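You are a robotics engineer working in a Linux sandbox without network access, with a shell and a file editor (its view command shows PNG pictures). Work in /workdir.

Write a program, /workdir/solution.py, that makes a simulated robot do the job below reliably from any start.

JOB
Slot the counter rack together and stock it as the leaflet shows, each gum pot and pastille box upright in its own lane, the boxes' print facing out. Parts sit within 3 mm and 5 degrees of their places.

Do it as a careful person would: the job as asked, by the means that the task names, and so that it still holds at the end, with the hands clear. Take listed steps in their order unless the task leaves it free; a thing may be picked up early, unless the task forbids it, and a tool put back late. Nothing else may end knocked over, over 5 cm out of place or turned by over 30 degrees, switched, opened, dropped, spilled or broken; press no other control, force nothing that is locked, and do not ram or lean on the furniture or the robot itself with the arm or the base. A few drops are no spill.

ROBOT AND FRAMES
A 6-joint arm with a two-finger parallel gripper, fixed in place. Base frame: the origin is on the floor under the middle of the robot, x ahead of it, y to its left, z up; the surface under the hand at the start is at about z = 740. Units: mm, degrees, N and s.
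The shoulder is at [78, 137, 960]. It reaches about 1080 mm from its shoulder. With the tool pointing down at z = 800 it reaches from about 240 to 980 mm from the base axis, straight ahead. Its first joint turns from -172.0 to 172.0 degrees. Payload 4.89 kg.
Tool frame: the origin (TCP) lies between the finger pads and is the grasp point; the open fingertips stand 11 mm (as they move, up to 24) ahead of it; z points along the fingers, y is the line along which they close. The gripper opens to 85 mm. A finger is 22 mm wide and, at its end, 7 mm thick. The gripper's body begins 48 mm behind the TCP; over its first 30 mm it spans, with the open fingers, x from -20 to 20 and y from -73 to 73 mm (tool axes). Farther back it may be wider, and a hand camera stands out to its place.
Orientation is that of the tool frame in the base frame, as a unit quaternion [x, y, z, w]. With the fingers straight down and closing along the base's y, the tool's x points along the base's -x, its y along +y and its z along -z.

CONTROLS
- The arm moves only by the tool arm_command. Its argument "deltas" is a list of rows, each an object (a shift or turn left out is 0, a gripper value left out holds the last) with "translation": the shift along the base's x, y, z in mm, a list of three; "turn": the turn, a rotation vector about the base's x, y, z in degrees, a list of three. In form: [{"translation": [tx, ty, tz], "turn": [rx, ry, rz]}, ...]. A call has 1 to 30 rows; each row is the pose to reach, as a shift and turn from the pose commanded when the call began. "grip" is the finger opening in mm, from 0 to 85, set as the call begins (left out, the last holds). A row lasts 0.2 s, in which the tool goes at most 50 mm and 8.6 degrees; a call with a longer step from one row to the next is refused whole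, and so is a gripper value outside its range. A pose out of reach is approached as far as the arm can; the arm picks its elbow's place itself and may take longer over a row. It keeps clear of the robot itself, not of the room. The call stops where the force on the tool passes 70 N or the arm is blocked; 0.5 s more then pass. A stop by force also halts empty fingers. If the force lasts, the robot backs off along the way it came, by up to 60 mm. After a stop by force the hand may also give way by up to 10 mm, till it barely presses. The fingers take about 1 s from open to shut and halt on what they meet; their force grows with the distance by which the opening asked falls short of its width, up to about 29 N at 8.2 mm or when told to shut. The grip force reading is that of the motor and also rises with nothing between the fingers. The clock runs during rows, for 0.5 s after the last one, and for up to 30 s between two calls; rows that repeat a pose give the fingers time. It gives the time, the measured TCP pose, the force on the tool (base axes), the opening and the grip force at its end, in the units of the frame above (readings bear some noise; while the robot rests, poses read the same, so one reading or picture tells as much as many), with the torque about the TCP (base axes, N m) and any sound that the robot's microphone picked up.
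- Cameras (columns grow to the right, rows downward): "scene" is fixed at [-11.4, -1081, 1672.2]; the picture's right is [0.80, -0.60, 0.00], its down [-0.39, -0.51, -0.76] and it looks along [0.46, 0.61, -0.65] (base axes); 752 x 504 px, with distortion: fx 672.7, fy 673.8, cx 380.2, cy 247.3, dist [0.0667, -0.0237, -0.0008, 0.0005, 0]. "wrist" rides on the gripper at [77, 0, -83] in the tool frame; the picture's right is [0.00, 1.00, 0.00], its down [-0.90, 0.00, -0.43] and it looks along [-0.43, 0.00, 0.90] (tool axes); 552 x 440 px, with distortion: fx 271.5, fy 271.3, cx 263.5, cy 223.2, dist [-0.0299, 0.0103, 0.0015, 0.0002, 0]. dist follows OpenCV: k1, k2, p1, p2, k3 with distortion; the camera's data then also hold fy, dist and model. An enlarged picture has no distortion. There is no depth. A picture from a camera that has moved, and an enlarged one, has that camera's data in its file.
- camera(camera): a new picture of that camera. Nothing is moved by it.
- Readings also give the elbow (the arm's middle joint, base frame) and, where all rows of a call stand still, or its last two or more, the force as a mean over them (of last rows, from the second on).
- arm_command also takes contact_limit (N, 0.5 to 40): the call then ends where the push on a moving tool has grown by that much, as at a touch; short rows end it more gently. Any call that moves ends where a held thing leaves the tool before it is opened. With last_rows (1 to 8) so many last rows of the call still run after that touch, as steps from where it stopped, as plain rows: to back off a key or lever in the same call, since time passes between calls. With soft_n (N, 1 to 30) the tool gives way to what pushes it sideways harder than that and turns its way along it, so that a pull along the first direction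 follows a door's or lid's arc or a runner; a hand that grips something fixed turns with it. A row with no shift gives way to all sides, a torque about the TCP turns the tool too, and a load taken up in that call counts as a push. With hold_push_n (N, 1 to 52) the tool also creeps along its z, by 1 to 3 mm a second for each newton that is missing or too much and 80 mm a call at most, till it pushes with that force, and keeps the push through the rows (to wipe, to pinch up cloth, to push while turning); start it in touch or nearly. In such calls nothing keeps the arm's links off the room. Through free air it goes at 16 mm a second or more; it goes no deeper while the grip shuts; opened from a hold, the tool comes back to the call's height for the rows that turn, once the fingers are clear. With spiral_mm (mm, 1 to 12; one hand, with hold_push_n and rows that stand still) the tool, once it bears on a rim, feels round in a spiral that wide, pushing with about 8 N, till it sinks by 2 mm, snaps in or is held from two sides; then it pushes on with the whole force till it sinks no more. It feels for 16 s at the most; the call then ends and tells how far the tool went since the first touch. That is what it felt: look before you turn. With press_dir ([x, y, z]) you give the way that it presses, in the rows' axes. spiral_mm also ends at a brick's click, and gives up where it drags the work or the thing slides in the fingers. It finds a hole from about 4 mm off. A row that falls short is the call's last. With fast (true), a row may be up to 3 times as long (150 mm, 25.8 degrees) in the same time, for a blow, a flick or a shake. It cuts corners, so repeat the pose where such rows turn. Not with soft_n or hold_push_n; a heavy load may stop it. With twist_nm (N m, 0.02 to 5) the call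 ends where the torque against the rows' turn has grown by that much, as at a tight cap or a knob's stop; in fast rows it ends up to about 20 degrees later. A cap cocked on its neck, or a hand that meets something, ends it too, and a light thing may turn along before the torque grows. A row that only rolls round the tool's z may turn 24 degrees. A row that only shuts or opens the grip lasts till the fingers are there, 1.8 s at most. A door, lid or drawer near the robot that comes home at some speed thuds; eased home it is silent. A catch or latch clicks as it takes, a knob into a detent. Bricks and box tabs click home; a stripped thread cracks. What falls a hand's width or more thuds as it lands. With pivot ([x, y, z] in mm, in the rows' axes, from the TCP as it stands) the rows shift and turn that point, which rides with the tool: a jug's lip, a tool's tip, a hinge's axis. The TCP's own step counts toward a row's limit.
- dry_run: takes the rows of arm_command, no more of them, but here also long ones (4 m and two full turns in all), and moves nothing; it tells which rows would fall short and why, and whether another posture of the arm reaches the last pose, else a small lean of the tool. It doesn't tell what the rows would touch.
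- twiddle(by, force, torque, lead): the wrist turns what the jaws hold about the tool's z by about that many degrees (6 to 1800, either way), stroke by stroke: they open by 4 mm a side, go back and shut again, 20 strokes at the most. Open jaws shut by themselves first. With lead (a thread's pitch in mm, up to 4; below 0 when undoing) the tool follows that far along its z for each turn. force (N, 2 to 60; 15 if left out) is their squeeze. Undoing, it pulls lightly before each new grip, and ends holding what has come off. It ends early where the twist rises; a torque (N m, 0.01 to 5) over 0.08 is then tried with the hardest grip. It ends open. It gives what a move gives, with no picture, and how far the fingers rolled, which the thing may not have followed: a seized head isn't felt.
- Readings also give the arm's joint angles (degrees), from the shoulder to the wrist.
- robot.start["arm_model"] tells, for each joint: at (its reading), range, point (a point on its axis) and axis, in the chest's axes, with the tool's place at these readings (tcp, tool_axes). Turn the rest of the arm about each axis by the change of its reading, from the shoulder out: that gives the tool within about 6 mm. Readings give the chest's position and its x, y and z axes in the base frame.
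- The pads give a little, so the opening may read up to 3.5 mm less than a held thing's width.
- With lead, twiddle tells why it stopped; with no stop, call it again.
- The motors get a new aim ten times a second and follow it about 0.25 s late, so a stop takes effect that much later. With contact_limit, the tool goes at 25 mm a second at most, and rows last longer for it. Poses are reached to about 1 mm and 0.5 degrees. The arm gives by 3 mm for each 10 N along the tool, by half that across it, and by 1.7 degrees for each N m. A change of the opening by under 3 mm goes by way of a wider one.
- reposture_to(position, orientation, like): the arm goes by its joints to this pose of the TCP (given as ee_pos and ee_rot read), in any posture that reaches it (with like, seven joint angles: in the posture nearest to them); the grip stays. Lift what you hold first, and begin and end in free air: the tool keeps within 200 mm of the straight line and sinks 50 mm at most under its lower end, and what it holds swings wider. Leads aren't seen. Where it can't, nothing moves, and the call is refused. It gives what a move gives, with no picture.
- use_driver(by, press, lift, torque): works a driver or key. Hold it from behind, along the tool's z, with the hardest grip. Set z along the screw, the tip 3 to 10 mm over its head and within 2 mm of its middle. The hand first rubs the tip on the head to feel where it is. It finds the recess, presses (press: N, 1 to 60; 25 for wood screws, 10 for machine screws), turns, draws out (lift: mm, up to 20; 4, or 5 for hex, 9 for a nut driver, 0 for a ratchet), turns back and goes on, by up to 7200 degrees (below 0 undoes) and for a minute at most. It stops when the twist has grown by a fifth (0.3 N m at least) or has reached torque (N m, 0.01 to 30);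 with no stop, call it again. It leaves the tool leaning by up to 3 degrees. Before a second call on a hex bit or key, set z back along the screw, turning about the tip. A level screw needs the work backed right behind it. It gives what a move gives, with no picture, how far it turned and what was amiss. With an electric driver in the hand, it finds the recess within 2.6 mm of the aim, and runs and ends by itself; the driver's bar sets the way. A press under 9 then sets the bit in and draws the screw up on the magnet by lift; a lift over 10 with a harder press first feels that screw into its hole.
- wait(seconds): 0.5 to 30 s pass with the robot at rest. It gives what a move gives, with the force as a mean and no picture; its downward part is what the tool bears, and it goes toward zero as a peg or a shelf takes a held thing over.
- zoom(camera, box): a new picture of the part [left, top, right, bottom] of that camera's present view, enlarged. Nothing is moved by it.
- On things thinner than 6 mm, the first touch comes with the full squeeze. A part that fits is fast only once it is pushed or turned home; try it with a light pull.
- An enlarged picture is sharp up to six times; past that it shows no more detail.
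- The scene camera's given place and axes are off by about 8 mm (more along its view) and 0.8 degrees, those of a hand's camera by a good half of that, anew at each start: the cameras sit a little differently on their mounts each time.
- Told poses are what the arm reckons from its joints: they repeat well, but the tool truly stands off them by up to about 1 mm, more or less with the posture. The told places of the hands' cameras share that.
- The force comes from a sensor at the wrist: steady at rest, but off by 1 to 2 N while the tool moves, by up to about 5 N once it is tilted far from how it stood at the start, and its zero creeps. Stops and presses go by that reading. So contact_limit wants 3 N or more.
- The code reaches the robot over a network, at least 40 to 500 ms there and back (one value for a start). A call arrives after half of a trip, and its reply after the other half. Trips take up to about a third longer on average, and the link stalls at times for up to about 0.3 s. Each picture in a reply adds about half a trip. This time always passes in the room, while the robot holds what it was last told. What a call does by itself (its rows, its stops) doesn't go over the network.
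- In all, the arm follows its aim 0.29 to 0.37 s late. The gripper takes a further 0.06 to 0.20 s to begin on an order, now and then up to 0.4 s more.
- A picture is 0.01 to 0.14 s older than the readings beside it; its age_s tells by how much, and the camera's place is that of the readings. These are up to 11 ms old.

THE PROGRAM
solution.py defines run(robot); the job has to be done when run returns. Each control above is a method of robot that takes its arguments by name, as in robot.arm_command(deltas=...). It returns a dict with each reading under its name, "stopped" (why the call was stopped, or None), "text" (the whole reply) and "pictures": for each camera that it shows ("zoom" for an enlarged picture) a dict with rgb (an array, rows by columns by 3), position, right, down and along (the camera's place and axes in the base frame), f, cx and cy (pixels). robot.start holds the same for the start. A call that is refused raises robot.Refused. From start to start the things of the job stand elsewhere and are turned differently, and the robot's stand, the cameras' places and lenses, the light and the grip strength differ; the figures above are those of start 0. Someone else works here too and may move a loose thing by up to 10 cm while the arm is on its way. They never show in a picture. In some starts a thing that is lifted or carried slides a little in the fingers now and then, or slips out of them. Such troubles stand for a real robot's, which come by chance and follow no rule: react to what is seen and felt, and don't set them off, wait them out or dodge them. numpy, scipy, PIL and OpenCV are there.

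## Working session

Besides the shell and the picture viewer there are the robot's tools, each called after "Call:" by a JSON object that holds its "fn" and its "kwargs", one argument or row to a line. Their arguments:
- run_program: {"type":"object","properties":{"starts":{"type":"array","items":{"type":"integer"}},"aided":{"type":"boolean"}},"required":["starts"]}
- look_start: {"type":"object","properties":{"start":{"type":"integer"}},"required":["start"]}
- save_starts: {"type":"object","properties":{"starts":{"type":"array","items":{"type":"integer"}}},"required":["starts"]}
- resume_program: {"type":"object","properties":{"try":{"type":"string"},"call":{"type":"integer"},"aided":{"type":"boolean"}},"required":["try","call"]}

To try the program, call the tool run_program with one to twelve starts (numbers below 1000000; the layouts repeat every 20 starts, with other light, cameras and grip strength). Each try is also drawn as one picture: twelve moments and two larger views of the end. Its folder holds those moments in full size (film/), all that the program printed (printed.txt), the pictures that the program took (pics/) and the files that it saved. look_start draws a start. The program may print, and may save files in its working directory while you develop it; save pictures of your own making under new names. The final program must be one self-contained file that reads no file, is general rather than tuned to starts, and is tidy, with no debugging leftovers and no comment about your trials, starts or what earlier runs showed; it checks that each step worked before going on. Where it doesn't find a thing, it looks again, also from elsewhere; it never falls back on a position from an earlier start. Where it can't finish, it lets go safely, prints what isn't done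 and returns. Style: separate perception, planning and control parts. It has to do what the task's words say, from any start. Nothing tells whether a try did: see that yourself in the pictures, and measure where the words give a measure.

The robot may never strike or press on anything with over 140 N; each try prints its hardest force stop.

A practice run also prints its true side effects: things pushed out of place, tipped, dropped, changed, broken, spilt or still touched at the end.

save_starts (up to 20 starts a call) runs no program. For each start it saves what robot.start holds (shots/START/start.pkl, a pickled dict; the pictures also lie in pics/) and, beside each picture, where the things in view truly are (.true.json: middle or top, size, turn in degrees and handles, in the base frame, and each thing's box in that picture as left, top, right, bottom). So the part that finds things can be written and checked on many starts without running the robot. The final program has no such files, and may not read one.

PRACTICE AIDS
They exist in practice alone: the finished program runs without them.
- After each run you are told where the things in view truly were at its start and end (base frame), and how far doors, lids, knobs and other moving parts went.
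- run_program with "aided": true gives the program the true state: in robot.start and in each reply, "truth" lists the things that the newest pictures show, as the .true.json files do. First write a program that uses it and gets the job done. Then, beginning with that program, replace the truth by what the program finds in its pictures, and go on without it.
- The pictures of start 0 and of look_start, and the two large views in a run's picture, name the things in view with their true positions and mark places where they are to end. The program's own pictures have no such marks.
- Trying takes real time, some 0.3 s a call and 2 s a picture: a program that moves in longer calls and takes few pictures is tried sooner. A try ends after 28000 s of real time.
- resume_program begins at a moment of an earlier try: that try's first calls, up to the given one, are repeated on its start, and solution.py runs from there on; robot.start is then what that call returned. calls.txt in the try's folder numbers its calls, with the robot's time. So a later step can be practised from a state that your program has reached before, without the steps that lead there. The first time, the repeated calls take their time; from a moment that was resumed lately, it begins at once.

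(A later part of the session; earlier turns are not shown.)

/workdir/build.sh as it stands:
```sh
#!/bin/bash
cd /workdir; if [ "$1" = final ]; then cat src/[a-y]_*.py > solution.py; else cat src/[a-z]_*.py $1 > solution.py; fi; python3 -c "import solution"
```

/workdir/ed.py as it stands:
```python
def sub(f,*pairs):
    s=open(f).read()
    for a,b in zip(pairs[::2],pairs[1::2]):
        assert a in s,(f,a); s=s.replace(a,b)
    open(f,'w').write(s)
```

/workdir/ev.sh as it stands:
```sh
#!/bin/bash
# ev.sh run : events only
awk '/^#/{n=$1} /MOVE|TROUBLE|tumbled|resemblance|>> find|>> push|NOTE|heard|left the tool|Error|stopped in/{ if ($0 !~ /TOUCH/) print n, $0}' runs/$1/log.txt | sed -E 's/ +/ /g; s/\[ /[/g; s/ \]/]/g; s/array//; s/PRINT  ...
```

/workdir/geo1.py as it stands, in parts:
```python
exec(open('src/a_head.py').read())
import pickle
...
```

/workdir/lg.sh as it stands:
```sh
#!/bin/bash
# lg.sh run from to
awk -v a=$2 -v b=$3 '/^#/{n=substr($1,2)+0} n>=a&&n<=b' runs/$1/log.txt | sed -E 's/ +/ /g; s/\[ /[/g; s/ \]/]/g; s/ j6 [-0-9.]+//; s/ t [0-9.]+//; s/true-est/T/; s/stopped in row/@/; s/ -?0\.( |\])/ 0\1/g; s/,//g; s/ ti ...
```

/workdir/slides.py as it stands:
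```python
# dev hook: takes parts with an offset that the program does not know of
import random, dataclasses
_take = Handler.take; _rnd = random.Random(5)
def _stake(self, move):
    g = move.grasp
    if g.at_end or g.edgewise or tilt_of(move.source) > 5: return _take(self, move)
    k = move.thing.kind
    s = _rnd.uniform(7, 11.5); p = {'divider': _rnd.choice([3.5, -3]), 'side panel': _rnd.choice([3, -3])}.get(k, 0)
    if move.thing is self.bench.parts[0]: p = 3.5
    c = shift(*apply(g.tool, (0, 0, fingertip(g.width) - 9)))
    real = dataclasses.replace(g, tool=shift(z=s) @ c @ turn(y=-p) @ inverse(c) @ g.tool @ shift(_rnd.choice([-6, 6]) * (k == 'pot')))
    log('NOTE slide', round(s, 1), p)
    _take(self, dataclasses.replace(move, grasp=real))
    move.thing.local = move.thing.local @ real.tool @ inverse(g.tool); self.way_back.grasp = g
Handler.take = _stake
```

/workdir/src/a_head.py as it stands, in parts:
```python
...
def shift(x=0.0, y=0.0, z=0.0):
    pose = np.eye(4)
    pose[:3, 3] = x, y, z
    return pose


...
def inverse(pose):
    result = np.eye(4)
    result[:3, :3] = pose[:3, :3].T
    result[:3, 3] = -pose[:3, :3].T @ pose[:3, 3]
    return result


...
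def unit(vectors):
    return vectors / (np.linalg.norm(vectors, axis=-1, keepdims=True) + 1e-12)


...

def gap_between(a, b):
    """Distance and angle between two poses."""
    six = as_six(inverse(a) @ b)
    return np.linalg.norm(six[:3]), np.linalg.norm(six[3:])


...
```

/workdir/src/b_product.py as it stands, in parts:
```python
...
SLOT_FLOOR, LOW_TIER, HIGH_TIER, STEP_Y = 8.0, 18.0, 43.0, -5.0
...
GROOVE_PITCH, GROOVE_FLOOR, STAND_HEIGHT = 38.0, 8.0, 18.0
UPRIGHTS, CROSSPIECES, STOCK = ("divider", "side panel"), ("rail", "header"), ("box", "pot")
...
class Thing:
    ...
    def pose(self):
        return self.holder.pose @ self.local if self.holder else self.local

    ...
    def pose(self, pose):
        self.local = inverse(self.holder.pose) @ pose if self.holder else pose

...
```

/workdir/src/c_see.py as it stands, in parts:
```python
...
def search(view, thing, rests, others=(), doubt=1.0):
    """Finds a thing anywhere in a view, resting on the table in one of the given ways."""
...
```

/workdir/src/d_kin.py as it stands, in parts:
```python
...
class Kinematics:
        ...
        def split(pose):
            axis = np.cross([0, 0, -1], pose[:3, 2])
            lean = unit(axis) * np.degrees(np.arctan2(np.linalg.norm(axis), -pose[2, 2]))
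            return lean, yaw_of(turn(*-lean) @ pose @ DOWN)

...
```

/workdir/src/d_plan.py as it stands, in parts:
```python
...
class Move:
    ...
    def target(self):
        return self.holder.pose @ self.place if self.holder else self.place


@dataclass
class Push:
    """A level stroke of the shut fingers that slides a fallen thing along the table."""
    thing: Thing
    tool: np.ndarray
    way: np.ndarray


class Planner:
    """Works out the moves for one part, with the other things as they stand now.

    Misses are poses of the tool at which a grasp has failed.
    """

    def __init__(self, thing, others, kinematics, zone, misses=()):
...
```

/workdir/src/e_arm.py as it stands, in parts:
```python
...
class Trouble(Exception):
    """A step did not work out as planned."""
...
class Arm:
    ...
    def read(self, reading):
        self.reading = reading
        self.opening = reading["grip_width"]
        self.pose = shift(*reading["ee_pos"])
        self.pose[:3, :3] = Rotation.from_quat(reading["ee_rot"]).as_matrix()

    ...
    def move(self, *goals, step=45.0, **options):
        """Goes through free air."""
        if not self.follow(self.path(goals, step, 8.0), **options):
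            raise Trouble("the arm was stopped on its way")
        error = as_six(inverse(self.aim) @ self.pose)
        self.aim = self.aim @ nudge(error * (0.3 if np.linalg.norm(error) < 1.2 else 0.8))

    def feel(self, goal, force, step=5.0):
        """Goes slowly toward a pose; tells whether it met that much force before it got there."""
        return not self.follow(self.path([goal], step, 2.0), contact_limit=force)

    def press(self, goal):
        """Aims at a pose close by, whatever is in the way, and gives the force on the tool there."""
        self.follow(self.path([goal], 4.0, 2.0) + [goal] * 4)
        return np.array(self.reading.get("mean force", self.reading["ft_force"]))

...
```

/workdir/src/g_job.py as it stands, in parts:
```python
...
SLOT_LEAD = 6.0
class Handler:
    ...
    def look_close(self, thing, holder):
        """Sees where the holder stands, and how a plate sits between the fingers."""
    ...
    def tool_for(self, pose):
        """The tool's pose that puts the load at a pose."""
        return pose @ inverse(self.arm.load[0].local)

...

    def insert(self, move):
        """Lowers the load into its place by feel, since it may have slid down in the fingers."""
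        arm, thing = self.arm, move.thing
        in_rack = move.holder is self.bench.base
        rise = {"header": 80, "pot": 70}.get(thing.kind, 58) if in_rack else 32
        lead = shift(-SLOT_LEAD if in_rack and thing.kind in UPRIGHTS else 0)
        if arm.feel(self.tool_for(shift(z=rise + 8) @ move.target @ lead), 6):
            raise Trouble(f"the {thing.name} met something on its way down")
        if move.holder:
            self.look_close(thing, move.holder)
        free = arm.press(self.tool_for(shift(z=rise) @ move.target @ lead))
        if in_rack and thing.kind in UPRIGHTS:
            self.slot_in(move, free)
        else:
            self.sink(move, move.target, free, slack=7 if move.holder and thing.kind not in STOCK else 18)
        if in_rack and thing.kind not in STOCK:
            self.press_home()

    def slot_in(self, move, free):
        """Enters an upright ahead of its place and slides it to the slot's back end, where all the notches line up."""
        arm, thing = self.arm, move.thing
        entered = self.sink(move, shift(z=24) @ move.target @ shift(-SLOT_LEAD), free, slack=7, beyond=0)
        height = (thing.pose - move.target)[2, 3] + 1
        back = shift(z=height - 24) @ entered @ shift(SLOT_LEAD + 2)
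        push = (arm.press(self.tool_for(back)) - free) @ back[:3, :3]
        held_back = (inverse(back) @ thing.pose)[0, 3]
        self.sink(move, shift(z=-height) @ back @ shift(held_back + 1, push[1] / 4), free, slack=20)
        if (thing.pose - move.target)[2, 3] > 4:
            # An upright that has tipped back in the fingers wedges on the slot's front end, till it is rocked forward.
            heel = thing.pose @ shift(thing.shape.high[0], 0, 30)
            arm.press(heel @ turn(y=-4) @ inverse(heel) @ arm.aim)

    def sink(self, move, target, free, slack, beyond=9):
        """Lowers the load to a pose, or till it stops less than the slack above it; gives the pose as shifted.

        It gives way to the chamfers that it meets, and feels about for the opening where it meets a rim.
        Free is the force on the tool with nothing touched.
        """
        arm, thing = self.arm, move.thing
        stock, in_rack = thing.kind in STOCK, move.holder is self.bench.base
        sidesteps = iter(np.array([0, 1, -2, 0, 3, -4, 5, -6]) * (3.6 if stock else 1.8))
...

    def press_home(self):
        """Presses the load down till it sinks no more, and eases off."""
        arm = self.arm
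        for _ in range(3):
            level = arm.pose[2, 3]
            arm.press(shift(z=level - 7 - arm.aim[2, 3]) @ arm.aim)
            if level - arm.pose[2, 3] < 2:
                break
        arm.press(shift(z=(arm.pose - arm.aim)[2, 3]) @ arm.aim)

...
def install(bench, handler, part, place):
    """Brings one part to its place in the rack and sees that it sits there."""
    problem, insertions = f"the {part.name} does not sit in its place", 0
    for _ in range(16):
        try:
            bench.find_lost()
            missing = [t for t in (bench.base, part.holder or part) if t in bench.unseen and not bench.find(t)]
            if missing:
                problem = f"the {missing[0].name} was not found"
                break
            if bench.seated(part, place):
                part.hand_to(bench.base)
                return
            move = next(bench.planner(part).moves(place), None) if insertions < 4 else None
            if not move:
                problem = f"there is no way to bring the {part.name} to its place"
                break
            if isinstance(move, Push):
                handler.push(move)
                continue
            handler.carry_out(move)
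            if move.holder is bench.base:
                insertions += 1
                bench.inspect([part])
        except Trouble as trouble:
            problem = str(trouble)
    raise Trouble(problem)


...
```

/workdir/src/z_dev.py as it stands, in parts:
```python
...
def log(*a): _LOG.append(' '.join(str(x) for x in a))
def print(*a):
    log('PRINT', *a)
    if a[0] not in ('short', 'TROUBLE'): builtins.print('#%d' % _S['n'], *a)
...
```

```bash
cd /workdir && ./ev.sh 031_start123 90 | head -8; ./lg.sh 031_start123 26 44 140 | grep -v zoom; ./ev.sh 031_start125 90 | head -12; ./lg.sh 031_start125 27 44 140 | grep -v zoom
```

```text
 >> find brown base
#16 = MOVE white divider tilt 0>0 base lean 0>0 w5 [585 113 778.] [547 -91 747.]
#16 NOTE slide 9.8 3.5
#47 = MOVE white divider tilt 2>0 base lean 2>0 w5 [548 -90 782.] [548 -91 747.]
#47 NOTE slide 10.5 3.5
#78 = MOVE white divider tilt 2>0 base lean 2>0 w5 [549 -90 782.] [548 -90 747.]
#78 NOTE slide 7.5 3.5
#105 = MOVE white divider tilt 0>0 base lean 0>0 w5 [575 150 779.] [555 -155 747.]
#26 arm 13 [554.0 -90.0 973.2] F [0.8 0.3 -0.4] w 4.8 27.2 
 fit36 refit brown base [0.08 -0.97 0.05 0.03 -0.01 -0.02] e0.99 c0.99 T [-0.8 0.6 0.2] yaw 0.3
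 fit37 refit wood panel stand [-0.66 -0.71 -0.06 -0.02 -0.05 0.03] e0.86 c0.90 T [0.8 0.3 -0.1] yaw -0.3
 fit38 follow purple box [-0.29 0.04 0 0. 0 -1.19] e1.00 c0.82 T [-1.5 -1.2 0] yaw 1.4
 = refresh False
>> insert white divider
#28 arm 21 {'cont': 6} [548.9 -90.2 879.1] F [-0.2 -0.9 0.5] w 4.8 27.1 
>> look_close white divider
 fit39 refit brown base [0.14 -0.35 0.04 0.02 -0.03 0] e0.99 c0.99 T [-0.2 0.5 0.2] yaw 0.3
 fit40 look_close white divider [0.03 -0.08 0 -0.01 0 0.04] e0.75 c0.87 T [0.9 -0.1 -9.9] yaw 0.0 tilt 4/0.2
#30 arm 8 [548.9 -90.5 871.3] F [0.2 0.3 -0.2] w 4.8 26.9 mean force: [0.02 0.01 0.05]
>> slot_in white divider
>> sink white divider
#31 arm 21 {'cont': 4} [549.1 -90.7 837.5] F [-0.1 0.2 0.4] w 4.8 27.0 
#32 arm 9 [555.7 -89.8 838.4] F [-3.8 -0.7 -0.3] w 4.8 26.3 mean force: [-3.5 -0.57 -0.28]
>> sink white divider
#33 arm 22 {'cont': 4} [555.8 -90.2 833.8] F [-1.3 -0.3 -0.2] w 4.8 26.5 @ 7: TOUCH
#34 arm 5 [555.6 -90.3 830.5] F [-2.6 -0.6 0.3] w 4.8 27.3 mean force: [-2.6 -0.57 0.39]
#35 arm 5 [555.5 -90.3 830.4] F [-0.5 -0.9 -0.5] w 4.8 26.7 mean force: [-0.5 -0.95 -0.46]
#36 arm 17 {'cont': 4} [555.7 -90.3 828.1] F [0.2 -0.8 1.3] w 4.8 26.4 @ 5: TOUCH
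#37 arm 9 [554.2 -90.4 828.0] F [2.1 -0.1 8.9] w 4.8 26.2 mean force: [1.94 -0.31 9.15]
>> press_home
#38 arm 5 [554.4 -90.2 827.6] F [0.6 -0.6 14.9] w 4.8 27.1 mean force: [0.23 -0.47 15.25]
#39 arm 8 [553.9 -90.3 828.2] F [3.1 -0.3 1.3] w 4.8 26.6 mean force: [2.94 -0.31 1.3]
#40 arm 1 {'grip': 9.5} [553.9 -90.3 827.2] F [-0.3 -0.2 -0.3] w 10.0 0.1 mean force: [0.55 -0.3 0.17]
#41 arm 5 [553.3 -90.8 872.8] F [-0.4 -0.2 -0.3] w 10.0 0.1 
>> inspect
#42 arm 10 {'grip': 85.0} [493.7 -77.8 1010.0] F [0.1 0.2 -0.1] w 85.2 0.0 
 fit41 refit brown base [0.65 0.37 0.07 0.27 -0.03 -0.11] e0.84 c0.98 T [0.1 -0.2 0.1] yaw -0.6
 fit42 both_views brown base [1.01 -0.32 -0.02 -0.02 0 -0.1] e0.83 c0.96 T [-0.8 0.1 0.1] yaw -0.5
 fit43 refit white divider [-0.26 -0.83 0.02 0.01 0.03 -0.01] e0.62 c0.74 T [1.2 0.2 5.1] yaw 0.4 tilt 4/0.0
 fit44 refit white divider [-0.25 -0.01 5.27 0.03 2.09 -0.06] e0.78 c0.79 T [0.1 -0.6 -0.2] yaw 0.4 tilt 4/2.1
 >> find brown base
#16 = MOVE white divider tilt 0>0 base lean 0>0 w5 [626 56 778.] [635 -180 747.]
#16 NOTE slide 9.8 3.5
#44 = MOVE white divider tilt 3>0 base lean 3>0 w5 [635 -182 783.] [635 -181 747.]
#44 NOTE slide 10.5 3.5
#56 TROUBLE take the white divider could not be taken up
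#56 >> find white divider
#66 = tumbled_fit (([636.64, -177.75, 753.37]), 5, 'e0.91 c0.77')
#66 = MOVE white divider tilt 5>0 panel stand lean 5>0 w5 [636 -180 784.] [627 56 748.]
#66 NOTE slide 7.5 3.5
#77 TROUBLE take the white divider could not be taken up
#77 >> find white divider
 fit35 refit brown base [0.12 -0.01 -0.05 -0.04 0 -0.01] e0.98 c0.98 T [-0.1 -0.1 0.1] yaw 0.1
 fit36 refit wood rail stand [0.26 0.32 0.04 -0.03 0.01 -0.02] e0.86 c0.54 T [0.7 -0.3 0] yaw 0.3
 = refresh False
>> insert white divider
#28 arm 21 {'cont': 6} [634.8 -181.8 879.3] F [1.1 -0.3 -1.0] w 4.9 21.5 
>> look_close white divider
 fit37 refit brown base [-0.06 -0.54 -0.09 -0.02 0.03 0.03] e0.98 c1.01 T [-0.1 -0.6 0.2] yaw 0.1
 fit38 look_close white divider [-0.24 0.37 0 -0. 0 -0.14] e0.70 c0.76 T [-1.6 0.2 -9.6] yaw 0.2 tilt 4/0.2
#30 arm 9 [634.9 -182.2 871.2] F [0.5 -0.2 0.2] w 4.9 22.4 mean force: [0.46 -0.39 0.23]
>> slot_in white divider
>> sink white divider
#31 arm 21 {'cont': 4} [635.3 -182.3 837.8] F [0.3 -0.8 0.2] w 4.9 21.8 
#32 arm 9 [632.1 -188.9 838.3] F [0.9 -0.2 -0.7] w 4.9 21.3 mean force: [0.68 -0.06 -0.51]
>> sink white divider
#33 arm 22 {'cont': 4} [632.2 -189.1 828.0] F [0.9 0.4 0.7] w 4.9 21.5 @ 10: TOUCH
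#34 arm 9 [633.0 -188.1 827.9] F [-0.1 -1.5 8.7] w 4.9 21.8 mean force: [0.05 -1.31 8.66]
>> press_home
#35 arm 5 [633.2 -188.3 827.4] F [-0.9 -0.6 15.6] w 4.9 22.1 mean force: [-0.84 -0.75 15.41]
#36 arm 8 [632.5 -187.7 827.9] F [0.3 -1.4 0.6] w 4.9 21.4 mean force: [0.7 -1.4 1.04]
#37 arm 1 {'grip': 9.5} [632.4 -187.8 827.0] F [1.3 0.2 0.1] w 9.9 0.1 mean force: [0.68 -0.27 0.45]
#38 arm 5 [633.1 -187.0 872.6] F [0.0 0.3 -0.6] w 9.9 0.0 
>> inspect
#39 arm 18 {'grip': 85.0} [707.1 -136.2 1009.9] F [0.7 -0.2 -0.4] w 85.1 0.1 
 fit39 refit brown base [0.14 0.23 0.2 0.04 0.13 -0.07] e0.90 c0.99 T [-0.1 -0.4 0] yaw 0.2
 fit40 both_views brown base [0.11 0.48 -0.03 0.04 -0.05 0.06] e0.86 c0.98 T [-0.2 -0.8 0] yaw 0.1
 fit41 refit white divider [1.16 0.34 0.07 -0.02 0.06 -0.21] e0.77 c0.84 T [-1.1 0.4 4.9] yaw 0.4 tilt 4/0.1
 fit42 refit white divider [-0.08 -0.16 5.4 0.05 0.98 -0.25] e0.90 c0.83 T [-0.3 0.9 -0.4] yaw 0.4 tilt 4/1.0
#42 arm 5 {'grip': 85.0} [598.1 -85.9 1009.9] F [-0.5 -0.3 -0.5] w 85.1 0.1 
 fit43 refit brown base [0.02 0.01 -0.02 0.03 0.1 0.04] e0.81 c0.99 T [-0.1 -0.3 0] yaw 0.1
 fit44 refit brown base [0.02 0.01 -0.02 0.03 0.1 0.04] e0.81 c0.99 T [-0.1 -0.3 0] yaw 0.1
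 fit45 both_views brown base [0.08 0.45 -0.03 0.03 -0.06 0.04] e0.86 c0.98 T [-0.2 -0.8 0] yaw 0.1
 fit46 refit white divider [-1.25 1.17 0.25 0 0. -0.42] e0.63 c0.78 T [1.4 -0.4 4.8] yaw 0.5 tilt 4/0.0
 fit47 refit white divider [-0.17 -0.12 4.98 0.01 2.74 -0.26] e0.83 c0.81 T [-1.1 0.9 0] yaw 0.4 tilt 4/2.7
 = MOVE white divider tilt 3>0 base lean 3>0 w5 [635. -182. 783.] [635. -181. 747.]
NOTE slide 10.5 3.5
>> take white divider
```

```bash
cd /workdir && ./ev.sh 031_start123 90 | sed -n 8,24p; ./lg.sh 031_start123 105 200 140 | grep -A12 ">> inspect" | grep "refit \(white\|teal\)" | head -12
```

```text
#105 = MOVE white divider tilt 0>0 base lean 0>0 w5 [575 150 779.] [555 -155 747.]
#105 NOTE slide 9.4 3.5
#133 = MOVE teal side panel tilt 0>0 base lean 0>0 w5 [596 77 795.] [543 -25 747.]
#133 NOTE slide 8.8 -3
#159 = MOVE teal side panel tilt 0>0 base lean 0>0 w5 [564 187 795.] [561 -219 748.]
#159 NOTE slide 10.4 3
#185 = MOVE yellow rail tilt 0>0 base lean 0>0 w5 [489 -335 762.] [556 -122 783.]
#185 NOTE slide 7.6 0
#241 TROUBLE sink the yellow rail did not go in
#261 = MOVE yellow rail tilt 0>0 base lean 0>0 w5 [490 -334 762.] [557 -122 783.]
#261 NOTE slide 10.5 0
#317 TROUBLE sink the yellow rail did not go in
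#337 = MOVE yellow rail tilt 0>0 base lean 0>0 w5 [490 -334 762.] [556 -126 783.]
#337 NOTE slide 8.4 0
#348 >> find brown base
#350 = refresh NOTE moved
#401 TROUBLE sink the yellow rail did not go in
 fit96 refit white divider [-0.12 -0.86 0.15 0.02 0.02 0.27] e0.51 c0.76 T [1. 0.7 4.9] yaw -0.3 tilt 4/0.0
 fit97 refit white divider [-0.17 0.76 6.09 0.02 2.1 0.05] e0.66 c0.80 T [-0. -1. -1.1] yaw -0.1 tilt 4/2.1
 fit118 refit teal side panel [-0.33 -0.21 0.14 -0.01 -0.04 -0.14] e0.80 c0.87 T [0.7 -0.2 0.3] yaw 0.4
 fit119 refit teal side panel [-0.04 -0.2 0.23 0.01 -0.32 -0.2] e0.79 c0.87 T [0.6 -0.2 0.2] yaw 0.4
 fit135 refit teal side panel [-0.18 0.24 0.35 0 -0. -0.3] e0.79 c0.87 T [0.2 -0.3 0] yaw 0.3
 fit136 refit teal side panel [-0.06 0.26 0.46 0.01 -0.08 -0.31] e0.78 c0.87 T [0.2 -0.3 -0.1] yaw 0.3
```

```bash
cd /workdir && python3 - <<'E'
s=open('src/g_job.py').read()
a=s.index("    def insert(self"); b=s.index("    def press_home(self")
s=s[:a]+'''    def insert(self, move):
        """Lowers the load into its place by feel, since it may have slid or tipped in the fingers."""
        arm, thing = self.arm, move.thing
        slotted = move.in_rack and thing.kind in UPRIGHTS
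        rise = {"header": 80, "pot": 70}.get(thing.kind, 58) if move.in_rack else 32
        lead = shift(-SLOT_LEAD * slotted)
        if arm.feel(self.tool_for(shift(z=rise + 8) @ move.target @ lead), 6):
            raise Trouble(f"the {thing.name} met something on its way down")
        if move.holder:
            self.look_close(thing, move.holder)
        free = arm.press(self.tool_for(shift(z=rise) @ move.target @ lead))
        for patience in (3, 10, 10, 3) if move.slots_in else (10,):
            if self.slot_in(move, free) if slotted else self.sink(move, move.target, free, patience) is not None:
                if move.slots_in and move.in_rack:
                    self.press_home()
                return
            if move.slots_in:
                self.gauge(move)
        raise Trouble(f"the {thing.name} did not go in")

    def slot_in(self, move, free):
        """Enters an upright ahead of its place and slides it to the slot's back end, where all the notches line up."""
        entered = self.sink(move, shift(z=24) @ move.target @ shift(-SLOT_LEAD), free, 8, beyond=0)
        if entered is None:
            return False
        back = entered @ shift(SLOT_LEAD + 2)
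        push = (self.arm.press(self.tool_for(back)) - free) @ back[:3, :3]
        held_back = (inverse(back) @ move.thing.pose)[0, 3]
        return self.sink(move, shift(z=-24) @ back @ shift(held_back + 1, push[1] / 4), free, 2) is not None

    def sink(self, move, target, free, patience, beyond=9):
        """Lowers the load to a pose; gives the pose as shifted, or None if the load sticks too often on the way.

        It gives way to the chamfers that it meets, and feels about for the opening where it meets a rim.
        Free is the force on the tool with nothing touched.
        """
        arm, thing = self.arm, move.thing
        sidesteps = iter(np.array([0, 1, -2, 0, 3, -4, 5, -6]) * (1.8 if move.slots_in else 3.6))
        for attempt in range(11):
            touched = arm.feel(self.tool_for(shift(z=-beyond) @ target), 4, step=1.8)
            touch = arm.aim
            height = (touch - self.tool_for(target))[2, 3]
            if not touched or height < (4 if move.slots_in else 18):
                return target
            depth = min(3 + 2 * attempt, 7) if move.slots_in else 3
            sideways = (arm.press(shift(z=-depth) @ touch) - free) * (1, 1, 0)
            sunk, push = (touch - arm.pose)[2, 3], np.linalg.norm(sideways)
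            patience -= height < 22 and sunk < 2
            if not patience:
                break
            if push > 1.3 or sunk > 2:
                give, lift = unit(sideways) * np.clip(push / 2.5, 1, 2) * (push > 1.3), -sunk
            else:
                axes = move.holder.pose if move.in_rack and not move.slots_in else target
                interlocking = move.in_rack and thing.kind in CROSSPIECES and height < 19
                give, lift = next(sidesteps, 0) * axes[:3, 0 if interlocking else 1], 3
            target = shift(*give) @ target
            arm.press(shift(*give) @ shift(z=lift) @ touch)
            if lift > 2 and not give.any() and move.holder:
                self.look_close(thing, move.holder)
        return None

    def gauge(self, move):
        """Presses a plate onto the ledge beside its place: that squares it, and tells how far it has slid down."""
        arm, thing, ledge = self.arm, move.thing, move.ledge
        above = self.tool_for(shift(z=20) @ ledge)
        clear = shift(z=max((above - arm.aim)[2, 3], 10)) @ arm.aim
        arm.move(clear, shift(z=(clear - above)[2, 3]) @ above, step=8)
        if arm.feel(self.tool_for(shift(z=-5) @ ledge), 4, step=1.8):
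            self.press_home()
            slide = (thing.pose - ledge)[2, 3]
            thing.pose = shift(z=-slide * (slide < 19)) @ thing.pose
        arm.move(shift(z=(clear - arm.aim)[2, 3] + 10) @ arm.aim, shift(z=10) @ clear, step=8)
        self.look_close(thing, move.holder)

'''+s[b:]
open('src/g_job.py','w').write(s)
from ed import sub
sub('src/d_plan.py', '''        return self.holder.pose @ self.place if self.holder else self.place
''', '''        return self.holder.pose @ self.place if self.holder else self.place

    @property
    def in_rack(self):
        return bool(self.holder) and self.holder.kind == "base"

    @property
    def slots_in(self):
        return bool(self.holder) and self.thing.kind not in STOCK

    @property
    def ledge(self):
        """A pose close to the target at which a plate misses its slot and rests on level ground."""
        if not self.in_rack:
            return shift(z=STAND_HEIGHT - GROOVE_FLOOR) @ self.target @ shift(0, 6.5)
        return self.target @ (shift(35, 10, HIGH_TIER - SLOT_FLOOR) if self.thing.kind in UPRIGHTS else shift(6, 0, 13))
''')
E
```

```text
(no output)
```

```bash
cd /workdir && python3 - <<'E'
from ed import sub
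sub('src/g_job.py', '''        if arm.feel(self.tool_for(shift(z=rise + 8) @ move.target @ lead), 6):
            raise Trouble(f"the {thing.name} met something on its way down")
        if move.holder:
            self.look_close(thing, move.holder)
        free = arm.press(self.tool_for(shift(z=rise) @ move.target @ lead))
        for patience in (3, 10, 10, 3) if move.slots_in else (10,):
''', '''        for patience in (3, 10, 10, 3) if move.slots_in else (10,):
            if arm.feel(self.tool_for(shift(z=rise + 8) @ move.target @ lead), 6):
                raise Trouble(f"the {thing.name} met something on its way")
            if move.holder:
                self.look_close(thing, move.holder)
            free = arm.press(self.tool_for(shift(z=rise) @ move.target @ lead))
''', '''        arm, thing, ledge = self.arm, move.thing, move.ledge
        above = self.tool_for(shift(z=20) @ ledge)
        clear = shift(z=max((above - arm.aim)[2, 3], 10)) @ arm.aim
        arm.move(clear, shift(z=(clear - above)[2, 3]) @ above, step=8)
''', '''        arm, thing = self.arm, move.thing
        ledge = move.ledge @ shift(0, (inverse(move.target) @ thing.pose)[1, 3])
        level = max(self.tool_for(ledge)[2, 3] + 20, arm.aim[2, 3] + 10)
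        arm.move(at_level(arm.aim, level), at_level(self.tool_for(ledge), level), step=8)
''', '''        arm.move(shift(z=(clear - arm.aim)[2, 3] + 10) @ arm.aim, shift(z=10) @ clear, step=8)
        self.look_close(thing, move.holder)
''', '''        arm.move(shift(z=15) @ arm.aim, step=8)
''', "arm.press(shift(z=level - 7 - arm.aim[2, 3]) @ arm.aim)", "arm.press(at_level(arm.aim, level - 7))",
"arm.press(shift(z=(arm.pose - arm.aim)[2, 3]) @ arm.aim)", "arm.press(at_level(arm.aim, arm.pose[2, 3]))",
"            if move.holder is bench.base:\n", "            if move.in_rack:\n")
sub('src/a_head.py', "def gap_between(a, b):", '''def at_level(pose, z):
    return shift(z=z - pose[2, 3]) @ pose


def gap_between(a, b):''')
E
./build.sh slides.py
```

```text
(no output)
```

Call:
{"fn": "run_program", "kwargs": {
  "starts": [123,125],
  "aided": true
}}

```text
start 123: the program ran to its end; ended at 2161 s after 1024 calls; force stops 0; side effects: none; picture: runs/032_start123/film.png
truly, at the start (base frame, mm): rack base middle [551.0, -123.0, 761.0], turned -84.0 degrees; side panel middle [565.0, 187.0, 795.0], turned 16.0 degrees; lane divider middle [586.0, 114.0, 778.0], turned 16.0 degrees; lane divider middle [575.0, 150.0, 778.0], turned 16.0 degrees; side panel middle [596.0, 77.0, 795.0], turned 16.0 degrees; price rail middle [490.0, -335.0, 762.0], turned 32.0 degrees; price rail middle [510.0, -367.0, 762.0], turned 32.0 degrees; header board middle [530.0, -399.0, 813.0], turned 32.0 degrees; gum pot middle [580.0, -567.0, 775.0], turned 59.0 degrees; gum pot middle [804.0, -174.0, 775.0], turned -48.0 degrees; gum pot middle [728.0, -501.0, 775.0], turned -130.0 degrees; pastille box middle [389.0, 191.0, 780.0], turned 82.0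 degrees; pastille box middle [704.0, 27.0, 780.0], turned 49.0 degrees; pastille box middle [724.0, 307.0, 780.0], turned 155.0 degrees; grooved stand middle [510.0, -367.0, 749.0], turned -58.0 degrees; grooved stand middle [580.0, 132.0, 749.0], turned -74.0 degrees
truly, at the end (base frame, mm): rack base middle [556.0, -121.0, 761.0], turned -85.0 degrees; side panel middle [564.0, -218.0, 795.0], turned 5.0 degrees; lane divider middle [553.0, -88.0, 778.0], turned 5.0 degrees; lane divider middle [558.0, -153.0, 778.0], turned 5.0 degrees; side panel middle [547.0, -23.0, 795.0], turned 5.0 degrees; price rail middle [557.0, -120.0, 797.0], turned -85.0 degrees; price rail middle [502.0, -125.0, 772.0], turned -85.0 degrees; header board middle [608.0, -116.0, 848.0], turned -85.0 degrees; gum pot middle [580.0, -567.0, 775.0], turned 59.0 degrees; gum pot middle [804.0, -174.0, 775.0], turned -48.0 degrees; gum pot middle [530.0, -184.0, 793.0], turned -60.0 degrees; pastille box middle [578.0, -53.0, 823.0], turned 95.0 degrees; pastille box middle [584.0, -118.0, 823.0], turned 95.0 degrees; pastille box middle [589.0, -183.0, 823.0], turned 95.0 degrees; grooved stand middle [510.0, -367.0, 749.0], turned -58.0 degrees
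#1023 Stopped: there is no way to bring the blue pot to its place.
#1024 Not done: blue pot, green pot, pink pot

start 125: the program ran to its end; ended at 3003 s after 1208 calls; force stops 0; side effects: none; picture: runs/032_start125/film.png
truly, at the start (base frame, mm): rack base middle [606.0, -167.0, 761.0], turned 156.0 degrees; side panel middle [626.0, 132.0, 795.0], turned 1.0 degrees; lane divider middle [628.0, 56.0, 778.0], turned 1.0 degrees; lane divider middle [627.0, 94.0, 778.0], turned 1.0 degrees; side panel middle [628.0, 18.0, 795.0], turned 1.0 degrees; price rail middle [756.0, -336.0, 762.0], turned -7.0 degrees; price rail middle [751.0, -374.0, 762.0], turned -7.0 degrees; header board middle [746.0, -412.0, 813.0], turned -7.0 degrees; gum pot middle [870.0, -592.0, 775.0], turned 175.0 degrees; gum pot middle [478.0, -449.0, 775.0], turned -61.0 degrees; gum pot middle [849.0, -516.0, 775.0], turned 31.0 degrees; pastille box middle [840.0, -92.0, 780.0], turned 3.0 degrees; pastille box middle [773.0, 198.0, 780.0], turned -17.0 degrees; pastille box middle [861.0, 47.0, 780.0], turned 97.0 degrees; grooved stand middle [627.0, 75.0, 749.0], turned -89.0 degrees
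truly, at the end (base frame, mm): rack base middle [605.0, -169.0, 761.0], turned 156.0 degrees; side panel middle [517.0, -129.0, 795.0], turned -114.0 degrees; lane divider middle [636.0, -181.0, 778.0], turned -114.0 degrees; lane divider middle [576.0, -155.0, 778.0], turned -114.0 degrees; side panel middle [695.0, -208.0, 795.0], turned -114.0 degrees; price rail middle [606.0, -170.0, 797.0], turned -24.0 degrees; price rail middle [628.0, -120.0, 772.0], turned -24.0 degrees; header board middle [584.0, -217.0, 848.0], turned -24.0 degrees; gum pot middle [875.0, -597.0, 775.0], turned 173.0 degrees; gum pot middle [478.0, -449.0, 775.0], turned -61.0 degrees; gum pot middle [555.0, -119.0, 793.0], turned 75.0 degrees; pastille box middle [654.0, -220.0, 823.0], turned -23.0 degrees; pastille box middle [594.0, -195.0, 823.0], turned 156.0 degrees; pastille box middle [535.0, -169.0, 823.0], turned -23.0 degrees; grooved stand middle [628.0, 75.0, 749.0], turned -89.0 degrees
#1207 Stopped: the blue pot slipped out of the fingers.
#1208 Not done: blue pot, green pot, pink pot
```

```bash
cd /workdir; sed -i 's/>> push|/>> push|>> gauge|/' ev.sh; ./ev.sh 032_start123 60 | sed 's/= MOVE//; s/tilt.*//' | tr '\n' '|' | cut -c1-3000; echo; ./ev.sh 032_start125 60 | sed 's/= MOVE//; s/tilt.*//' | tr '\n' '|' | cut -c1-1900
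```

```text
 >> find brown base|#16  white divider |#16 NOTE slide 9.8 3.5|#28 TROUBLE take the white divider could not be taken up|#28 >> find white divider|#38 = tumbled_fit (([585.02, 113.73, 747.59]), 0, 'e0.88 c0.|#38  white divider |#38 NOTE slide 10.5 3.5|#58 >> gauge white divider|#77  white divider |#77 NOTE slide 7.5 -3|#98 >> gauge white divider|#116  teal side panel |#116 NOTE slide 9.4 3|#137 >> gauge teal side panel|#161  teal side panel |#161 NOTE slide 8.8 -3|#172 TROUBLE put the arm was stopped on its way|#184 >> gauge teal side panel|#199  teal side panel |#199 NOTE slide 10.4 3|#221 >> gauge teal side panel|#242  teal side panel |#242 NOTE slide 7.6 3|#263 >> gauge teal side panel|#282  yellow rail |#282 NOTE slide 10.5 0|#307 >> gauge yellow rail|#324  teal header |#324 NOTE slide 8.4 0|#346 >> gauge teal header|#357  yellow rail |#357 NOTE slide 11.2 0|#380 >> gauge yellow rail|#408  teal header |#408 NOTE slide 7.1 0|#432 >> gauge teal header|#449  purple box |#449 NOTE slide 8.2 0|#471  red box |#471 NOTE slide 9.7 0|#492  orange box |#492 NOTE slide 8.6 0|#513  blue pot |#513 NOTE slide 7.8 0|#561 TROUBLE insert the blue pot did not go in|#569  blue pot |#569 NOTE slide 8.2 0|#571 >> find blue pot|#581 = tumbled_fit (([695.6 , -480.12, 740.44]), 1, 'e0.87 c|#581 = refresh NOTE moved|#581 TROUBLE take things were moved|#581  blue pot |#581 NOTE slide 7.1 0|#617  blue pot |#617 NOTE slide 9.6 0|#667 TROUBLE insert the blue pot did not go in|#706 TROUBLE insert the blue pot did not go in|#711 >> find blue pot|#721 = tumbled_fit (([669.19, -392.71, 740.62]), 1, 'e0.86 c|#721  blue pot |#721 NOTE slide 10.2 0|#770 TROUBLE insert the blue pot did not go in|#778  blue pot |#778 NOTE slide 11.2 0|#780 >> find blue pot|#790 = tumbled_fit (([639.92, -373.36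, 740.61]), 1, 'e0.84 c|#790 = refresh NOTE moved|#790 TROUBLE take things were moved|#790  blue pot |#790 NOTE slide 11.0 0|#839 TROUBLE insert the blue pot did not go in|#847  blue pot |#847 NOTE slide 9.7 0|#849 >> find blue pot|#859 = tumbled_fit (([621.01, -349.38, 740.61]), 2, 'e0.84 c|#859 = refresh NOTE moved|#859 TROUBLE take things were moved|#859  blue pot |#859 NOTE slide 8.9 0|#907 TROUBLE insert the blue pot did not go in|#915  blue pot |#915 NOTE slide 9.3 0|#917 >> find blue pot|#927 = tumbled_fit (([637.87, -362.85, 740.56]), 1, 'e0.83 c|#927 = refresh NOTE moved|#927 TROUBLE take things were moved|#927  blue pot |#927 NOTE slide 8.2 0|#952  blue pot |#952 NOTE slide 8.4 0|#979  blue pot |#979 NOTE slide 11.5 0|

 >> find brown base|#16  white divider |#16 NOTE slide 9.8 3.5|#26 arm 23 t 76.8 [632.7, -151.4, 973.4] F [0.3, -0.5, -0.4]|#26 TROUBLE put the white divider slipped out of the fingers|#26 >> find white divider|#36 = tumbled_fit (([671.22, -21.98, 742.53]), 90, 'e0.89 c0|#36  white divider |#56 >> find white divider|#66 = tumbled_fit (([594.87, 54.86, 813.01]), 90, 'e0.84 c0.|#66  white divider |#75 arm 20 t 203.4 [613.0, 56.0, 1009.2] F [-2.8, -0.7, 2.0]|#75 TROUBLE put the white divider slipped out of the fingers|#75 >> find white divider|#85 = tumbled_fit (([597.45, 56.94, 814.5]), 89, 'e0.35 c0.5|#95 = tumbled_fit (([632.35, 89.74, 779.15]), 4, 'e0.32 c0.5|#105 = tumbled_fit (([761.85, -448.22, 818.57]), 116, 'e0.69|#115 = tumbled_fit (([1004.5 , 155.56, 802.49]), 87, 'e0.40 |#122 = tumbled_fit (([995.7 , -204.45, 780.89]), 21, 'e0.57 |#122 >> find white divider|#132 = tumbled_fit (([609.44, 55.14, 813.26]), 90, 'e0.86 c0|#132  white divider |#149  white divider |#149 NOTE slide 10.5 3.5|#170 >> gauge white divider|#189  white divider |#189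 NOTE slide 7.5 -3|#211 >> gauge white divider|#229  teal side panel |#229 NOTE slide 9.4 3|#251 >> gauge teal side panel|#275  teal side panel |#275 NOTE slide 8.8 -3|#287 TROUBLE take the teal side panel could not be taken up|#287 >> find teal side panel|#297 = tumbled_fit (([694.78, -205.86, 752.]), 4, 'e0.74 c0.|#297  teal side panel |#297 NOTE slide 10.4 3|#323 >> gauge teal side panel|#334  teal side panel |#334 NOTE slide 7.6 3|#355 >> gauge teal side panel|#376  teal side panel |#376 NOTE slide 10.5 3|#397 >> gauge teal side panel|#421  teal side panel |#421 NOTE slide 8.4 3|#442 >> gauge teal side panel|#466  teal side panel |#466 NOTE slide 11.2 -3|#487 >> gauge teal side panel|#505  yellow rail |#505 NOTE slide 7.1 0|#530 >> gauge yellow rail|#549  yellow rail |#563  yellow rail |#563 NOTE slide 8.2 0|#585 >> gauge ye
```

```bash
cd /workdir && ./lg.sh 032_start125 243 274 135 | grep -v "zoom\|brown base\|>> sink\|>> look"; ./lg.sh 032_start123 21 27 135| grep -v "zoom\|fit";  ./lg.sh 032_start123 171 172 235| grep -v "zoom\|fit"
```

```text
#243 arm 8 [693.3 -211.3 868.5] F [0.5 -0.5 -0.1] w 4.9 21.4 mean force: [0.23 -0.1 -0.22]
>> slot_in teal side panel
#244 arm 21 {'cont': 4} [693.4 -211.4 835.0] F [0.6 -0.3 -0.7] w 4.9 22.3 
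#245 arm 8 [690.2 -218.2 834.7] F [0.2 0.4 -1.1] w 4.9 21.2 mean force: [0.16 0.21 -0.85]
#246 arm 21 {'cont': 4} [690.3 -218.0 824.7] F [0.3 -0.2 0.3] w 4.9 21.6 @ 9: TOUCH
#247 arm 5 [690.5 -218.2 824.4] F [-0.6 0.2 6.5] w 5.3 21.7 mean force: [-0.89 -0.08 6.21]
#248 arm 8 [689.8 -218.2 827.8] F [2.0 1.7 -1.1] w 5.3 22.1 mean force: [1.85 1.8 -1.18]
 fit95 look_close teal side panel [0.2 0.02 0 -0.01 0 -0.19] e0.79 c0.93 T [0.2 0.7 -8.6] yaw 0.7 tilt 3/0.2
#250 arm 17 {'cont': 4} [690.3 -218.1 824.8] F [0.8 0.7 -0.2] w 5.3 21.6 @ 5: TOUCH
#251 arm 8 [690.4 -218.4 824.3] F [-1.2 0.9 9.5] w 5.3 21.7 mean force: [-1.31 0.96 9.51]
>> gauge teal side panel
#252 arm 15 [686.1 -253.3 865.9] F [0.4 0.3 -0.3] w 4.9 21.7 
#253 arm 16 {'cont': 4} [686.5 -253.6 857.4] F [0.4 -0.4 -0.7] w 4.9 22.0 @ 8: TOUCH
>> press_home
#254 arm 8 [687.1 -253.6 856.9] F [-0.1 2.0 11.4] w 5.3 21.7 mean force: [-0.52 2.11 11.69]
#255 arm 8 [686.5 -253.4 857.4] F [0.3 -0.5 0.4] w 4.9 21.3 mean force: [0.24 -0.49 0.35]
#256 arm 4 [686.2 -253.3 871.9] F [0.5 -0.1 -0.6] w 4.9 21.5 
#257 arm 12 {'cont': 6} [693.2 -212.2 888.6] F [0.1 -0.9 -0.7] w 4.9 22.3 
 fit97 look_close teal side panel [0.08 -0.22 0 0.02 0 0.26] e0.84 c0.85 T [0.2 0.7 3.1] yaw 0.4 tilt 3/0.0
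#259 arm 8 [693.2 -212.3 880.2] F [0.3 0.0 -0.4] w 4.9 21.8 mean force: [0.16 0.15 -0.36]
>> slot_in teal side panel
#260 arm 21 {'cont': 4} [693.0 -211.8 846.3] F [-0.1 -0.3 -0.1] w 4.9 21.0 
#261 arm 9 [690.0 -218.7 846.7] F [0.3 -0.1 -0.8] w 4.9 21.9 mean force: [0.52 -0.03 -0.77]
#262 arm 21 {'cont': 4} [689.5 -218.8 835.5] F [0.5 0.3 -0.7] w 4.9 22.1 @ 10: TOUCH
#263 arm 5 [689.6 -218.7 832.5] F [0.7 0.1 -0.1] w 4.9 21.2 mean force: [1.24 0.54 -0.01]
#264 arm 5 [689.6 -218.7 832.4] F [0.7 0.3 -0.3] w 4.9 21.5 mean force: [0.82 0.39 -0.26]
#265 arm 13 {'cont': 4} [690.1 -218.6 824.8] F [1.4 -0.3 0.0] w 5.3 22.1 @ 8: TOUCH
>> press_home
#266 arm 8 [689.9 -219.2 824.0] F [0.9 3.6 12.6] w 5.3 21.6 mean force: [0.89 3.57 12.2]
#267 arm 8 [689.8 -219.1 824.3] F [3.2 2.5 0.9] w 5.3 21.8 mean force: [3.34 2.41 0.66]
#268 arm 1 {'grip': 9.5} [688.9 -219.3 824.4] F [0.2 0.0 -0.1] w 9.9 0.0 mean force: [0.78 0.32 0.11]
#269 arm 5 [689.1 -219.7 877.2] F [0.6 -0.7 -0.2] w 9.9 0.1 
>> inspect
#270 arm 18 {'grip': 85.0} [706.4 -135.3 1010.1] F [-0.2 -0.6 0.0] w 85.1 0.1 
 fit101 refit teal side panel [1.84 1.06 0.08 0.02 0.15 -0.66] e0.57 c0.81 T [-0.5 -0.8 4.] yaw 0.6 tilt 4/0.2
 fit102 refit teal side panel [-0.17 -0.11 4.63 0.06 2.79 -0.02] e0.74 c0.83 T [-0.6 0.4 -0.5] yaw -0.0 tilt 4/2.8
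#273 arm 5 {'grip': 85.0} [597.3 -87.1 1010.0] F [0.1 -0.2 0.0] w 85.1 0.0 
#21 arm 9 {'cont': 5} [589.2 114.6 823.5] F [0.0 -0.3 0.9] w 17.2 0.1 
#22 arm 5 [589.2 114.6 823.6] F [0.3 -0.5 0.1] w 17.2 0.1 mean force: [0.13 -0.31 0.45]
#23 arm 1 {'grip': 0.0} [589.2 114.7 823.6] F [0.2 0.1 0.5] w 4.8 26.7 mean force: [0.31 0.03 0.24]
#24 arm 5 {'cont': 12} [588.9 114.7 837.7] F [-0.1 -0.1 -1.7] w 4.8 27.0 
#25 arm 5 [588.9 114.7 837.6] F [0.4 0.0 -1.7] w 4.8 26.9 mean force: [0.18 -0.11 -1.59]
#26 arm 5 {'cont': 8} [588.7 114.8 823.9] F [0.1 -0.1 0.6] w 4.8 27.0 
#27 arm 1 {'grip': 17.5} [588.7 114.8 823.9] F [-0.1 -0.1 1.1] w 18.0 0.0 mean force: [0.06 -0.1 0.9]
#171 arm 5 [556.0 -24.7 836.4] F [0.9 -0.4 0.1] w 4.8 26.9 mean force: [0.61 -0.32 -0.1]
>> put teal side panel
#172 arm 5 [554.2 -24.6 969.9] F [0.5 -0.6 -0.4] w 4.8 27.4 
PRINT TROUBLE put the arm was stopped on its way
>> put_back
>> put teal side panel
```

```bash
cd /workdir && ./lg.sh 032_start123 520 542 125 | grep -v "zoom\|brown base\|>> sink\|>> look\|follow"; ./lg.sh 032_start123 606 617 135 | grep -v "zoom\|brown base\|>> sink\|>> look\|follow"; python3 - <<'E'
import re,glob,collections,numpy as np
W=collections.defaultdict(list)
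for f in glob.glob('runs/03[0-2]*/log.txt'):
    L=[l for l in open(f) if 'zoom' not in l]; kind=None
    for i,l in enumerate(L):
        if l.startswith('>> take'): kind=l.split(None,3)[3].strip()
        if "'cont': 12" in l and 'mean force' in L[i+1] and 'mean force' in L[i-2]:
            g=lambda s: float(re.search(r'mean force: \[.*, (.*?)\]',s).group(1))
            W[kind].append(g(L[i-2])-g(L[i+1]))
for k,v in W.items(): print(k,len(v),np.round([np.median(v),np.std(v),min(v),max(v)],2))
E
```

```text
#520 arm 5 [733.6 -504.7 822.6] F [0.5 -0.7 1.2] w 50.4 0.0 mean force: [0.38 -0.63 1.15]
#521 arm 1 {'grip': 32.6} [733.6 -504.7 822.7] F [0.7 -0.6 1.2] w 37.2 11.3 mean force: [0.58 -0.59 1.13]
#522 arm 5 {'cont': 12} [733.5 -504.8 836.6] F [0.5 -1.0 -1.6] w 37.2 10.9 
#523 arm 5 [733.5 -504.8 836.4] F [0.8 -0.8 -1.1] w 37.2 11.2 mean force: [0.6 -0.76 -1.16]
>> put blue pot
#524 arm 17 [533.3 -187.7 1010.8] F [1.3 -1.1 -1.0] w 37.2 11.6 
 fit270 refit wood rail stand [-0.95 0.07 -0.07 0.04 0.03 0.01] e0.97 c0.97 T [0.9 -1. 0.5] yaw 0.4
 = refresh False
>> insert blue pot
#526 arm 23 {'cont': 6} [533.9 -188.2 911.0] F [-0.1 -1.5 -0.4] w 37.2 11.4 
 fit274 look_close blue pot [2.09 0.31 0 0. 0 0.] e0.29 c0.78 T [-4.4 -0.5 -8.2] yaw 2.5
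#528 arm 9 [533.9 -187.1 902.8] F [-0.1 -1.1 0.4] w 37.2 11.4 mean force: [-0.09 -0.84 0.61]
#529 arm 30 {'cont': 4} [534.4 -187.4 868.1] F [1.2 -0.3 0.6] w 37.2 11.3 @ 23: TOUCH
#530 arm 5 [534.5 -187.3 867.8] F [2.3 -0.4 6.6] w 37.2 11.5 mean force: [2.19 -0.47 6.23]
#531 arm 5 [535.1 -186.6 867.9] F [0.6 -0.3 0.7] w 37.2 11.3 mean force: [0.97 -0.56 0.87]
#532 arm 27 {'cont': 4} [535.5 -186.8 867.6] F [0.7 -0.6 0.9] w 37.2 11.1 @ 4: TOUCH
#533 arm 5 [536.3 -187.1 867.4] F [2.6 -0.5 6.6] w 37.2 11.9 mean force: [2.33 -0.32 6.41]
#534 arm 5 [536.3 -187.1 867.5] F [0.8 -1.0 0.9] w 37.2 11.3 mean force: [0.55 -1.11 0.89]
#535 arm 27 {'cont': 4} [536.6 -187.2 867.3] F [0.9 -0.6 1.3] w 37.2 11.4 @ 4: TOUCH
#536 arm 5 [536.6 -187.0 867.1] F [1.8 -0.6 7.2] w 37.2 11.2 mean force: [1.36 -0.5 7.16]
#537 arm 5 [536.6 -186.4 867.1] F [1.2 -0.9 0.5] w 37.2 11.6 mean force: [0.55 -0.86 0.53]
#538 arm 27 {'cont': 4} [537.0 -186.5 866.9] F [0.8 -0.5 1.0] w 37.2 11.3 @ 4: TOUCH
#539 arm 5 [538.2 -186.9 866.5] F [1.8 -0.7 6.6] w 37.2 11.3 mean force: [1.69 -0.49 6.5]
#540 arm 5 [538.2 -186.9 866.6] F [0.4 -1.1 1.9] w 37.2 11.6 mean force: [0.46 -1.31 1.96]
#541 arm 26 {'cont': 4} [538.6 -187.0 866.4] F [0.8 -0.8 0.4] w 37.2 12.2 @ 4: TOUCH
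#542 arm 5 [538.5 -186.6 866.1] F [2.7 -0.6 7.1] w 37.2 11.5 mean force: [2.48 -0.4 6.73]
#606 arm 25 {'cont': 4} [530.3 -185.7 863.9] F [1.2 -0.8 0.9] w 37.2 11.7 @ 4: TOUCH
#607 arm 5 [530.2 -185.8 863.7] F [-1.0 -0.9 8.4] w 37.2 11.5 mean force: [-0.8 -0.99 8.09]
#608 arm 5 [529.2 -185.7 863.5] F [1.0 -1.1 -0.1] w 37.2 11.6 mean force: [1.06 -1.19 0.22]
#609 arm 25 {'cont': 4} [528.8 -185.7 840.3] F [0.9 -0.8 1.2] w 37.2 11.5 @ 16: TOUCH
#610 arm 1 {'grip': 42.1} [528.8 -185.7 840.3] F [0.8 -1.0 0.9] w 42.4 0.0 mean force: [0.6 -0.87 1.14]
#611 arm 5 [528.9 -185.7 885.0] F [0.3 -0.8 0.5] w 42.4 0.1 
>> inspect
#612 arm 9 {'grip': 85.0} [498.6 -73.1 1010.7] F [0.8 -1.0 0.7] w 85.2 0.0 
 fit291 seat_of blue pot [2.22 0.39 0.04 0.02 0.01 -2.63] e0.71 c0.85 T [1.5 0 0.1] yaw 10.9
#615 arm 5 {'grip': 85.0} [506.4 -197.8 1009.9] F [0.9 -0.9 0.8] w 85.2 0.0 
 fit295 seat_of blue pot [2.38 0.6 0.01 0.02 0.01 -1.28] e0.77 c0.89 T [1. 0.2 0.2] yaw 9.5
 = MOVE blue pot tilt 0>0 base lean 0>0 w38 [535. -188. 793.] [533. -188. 758.]
NOTE slide 9.6 0
>> take blue pot
divider 27 [1.12 0.37 0.4  2.04]
side panel 18 [1.1  0.46 0.36 1.95]
rail 19 [1.01 0.35 0.29 1.59]
header 6 [2.3  0.36 1.68 2.92]
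box 13 [1.14 0.39 0.59 1.93]
pot 29 [1.12 0.44 0.25 2.31]
```

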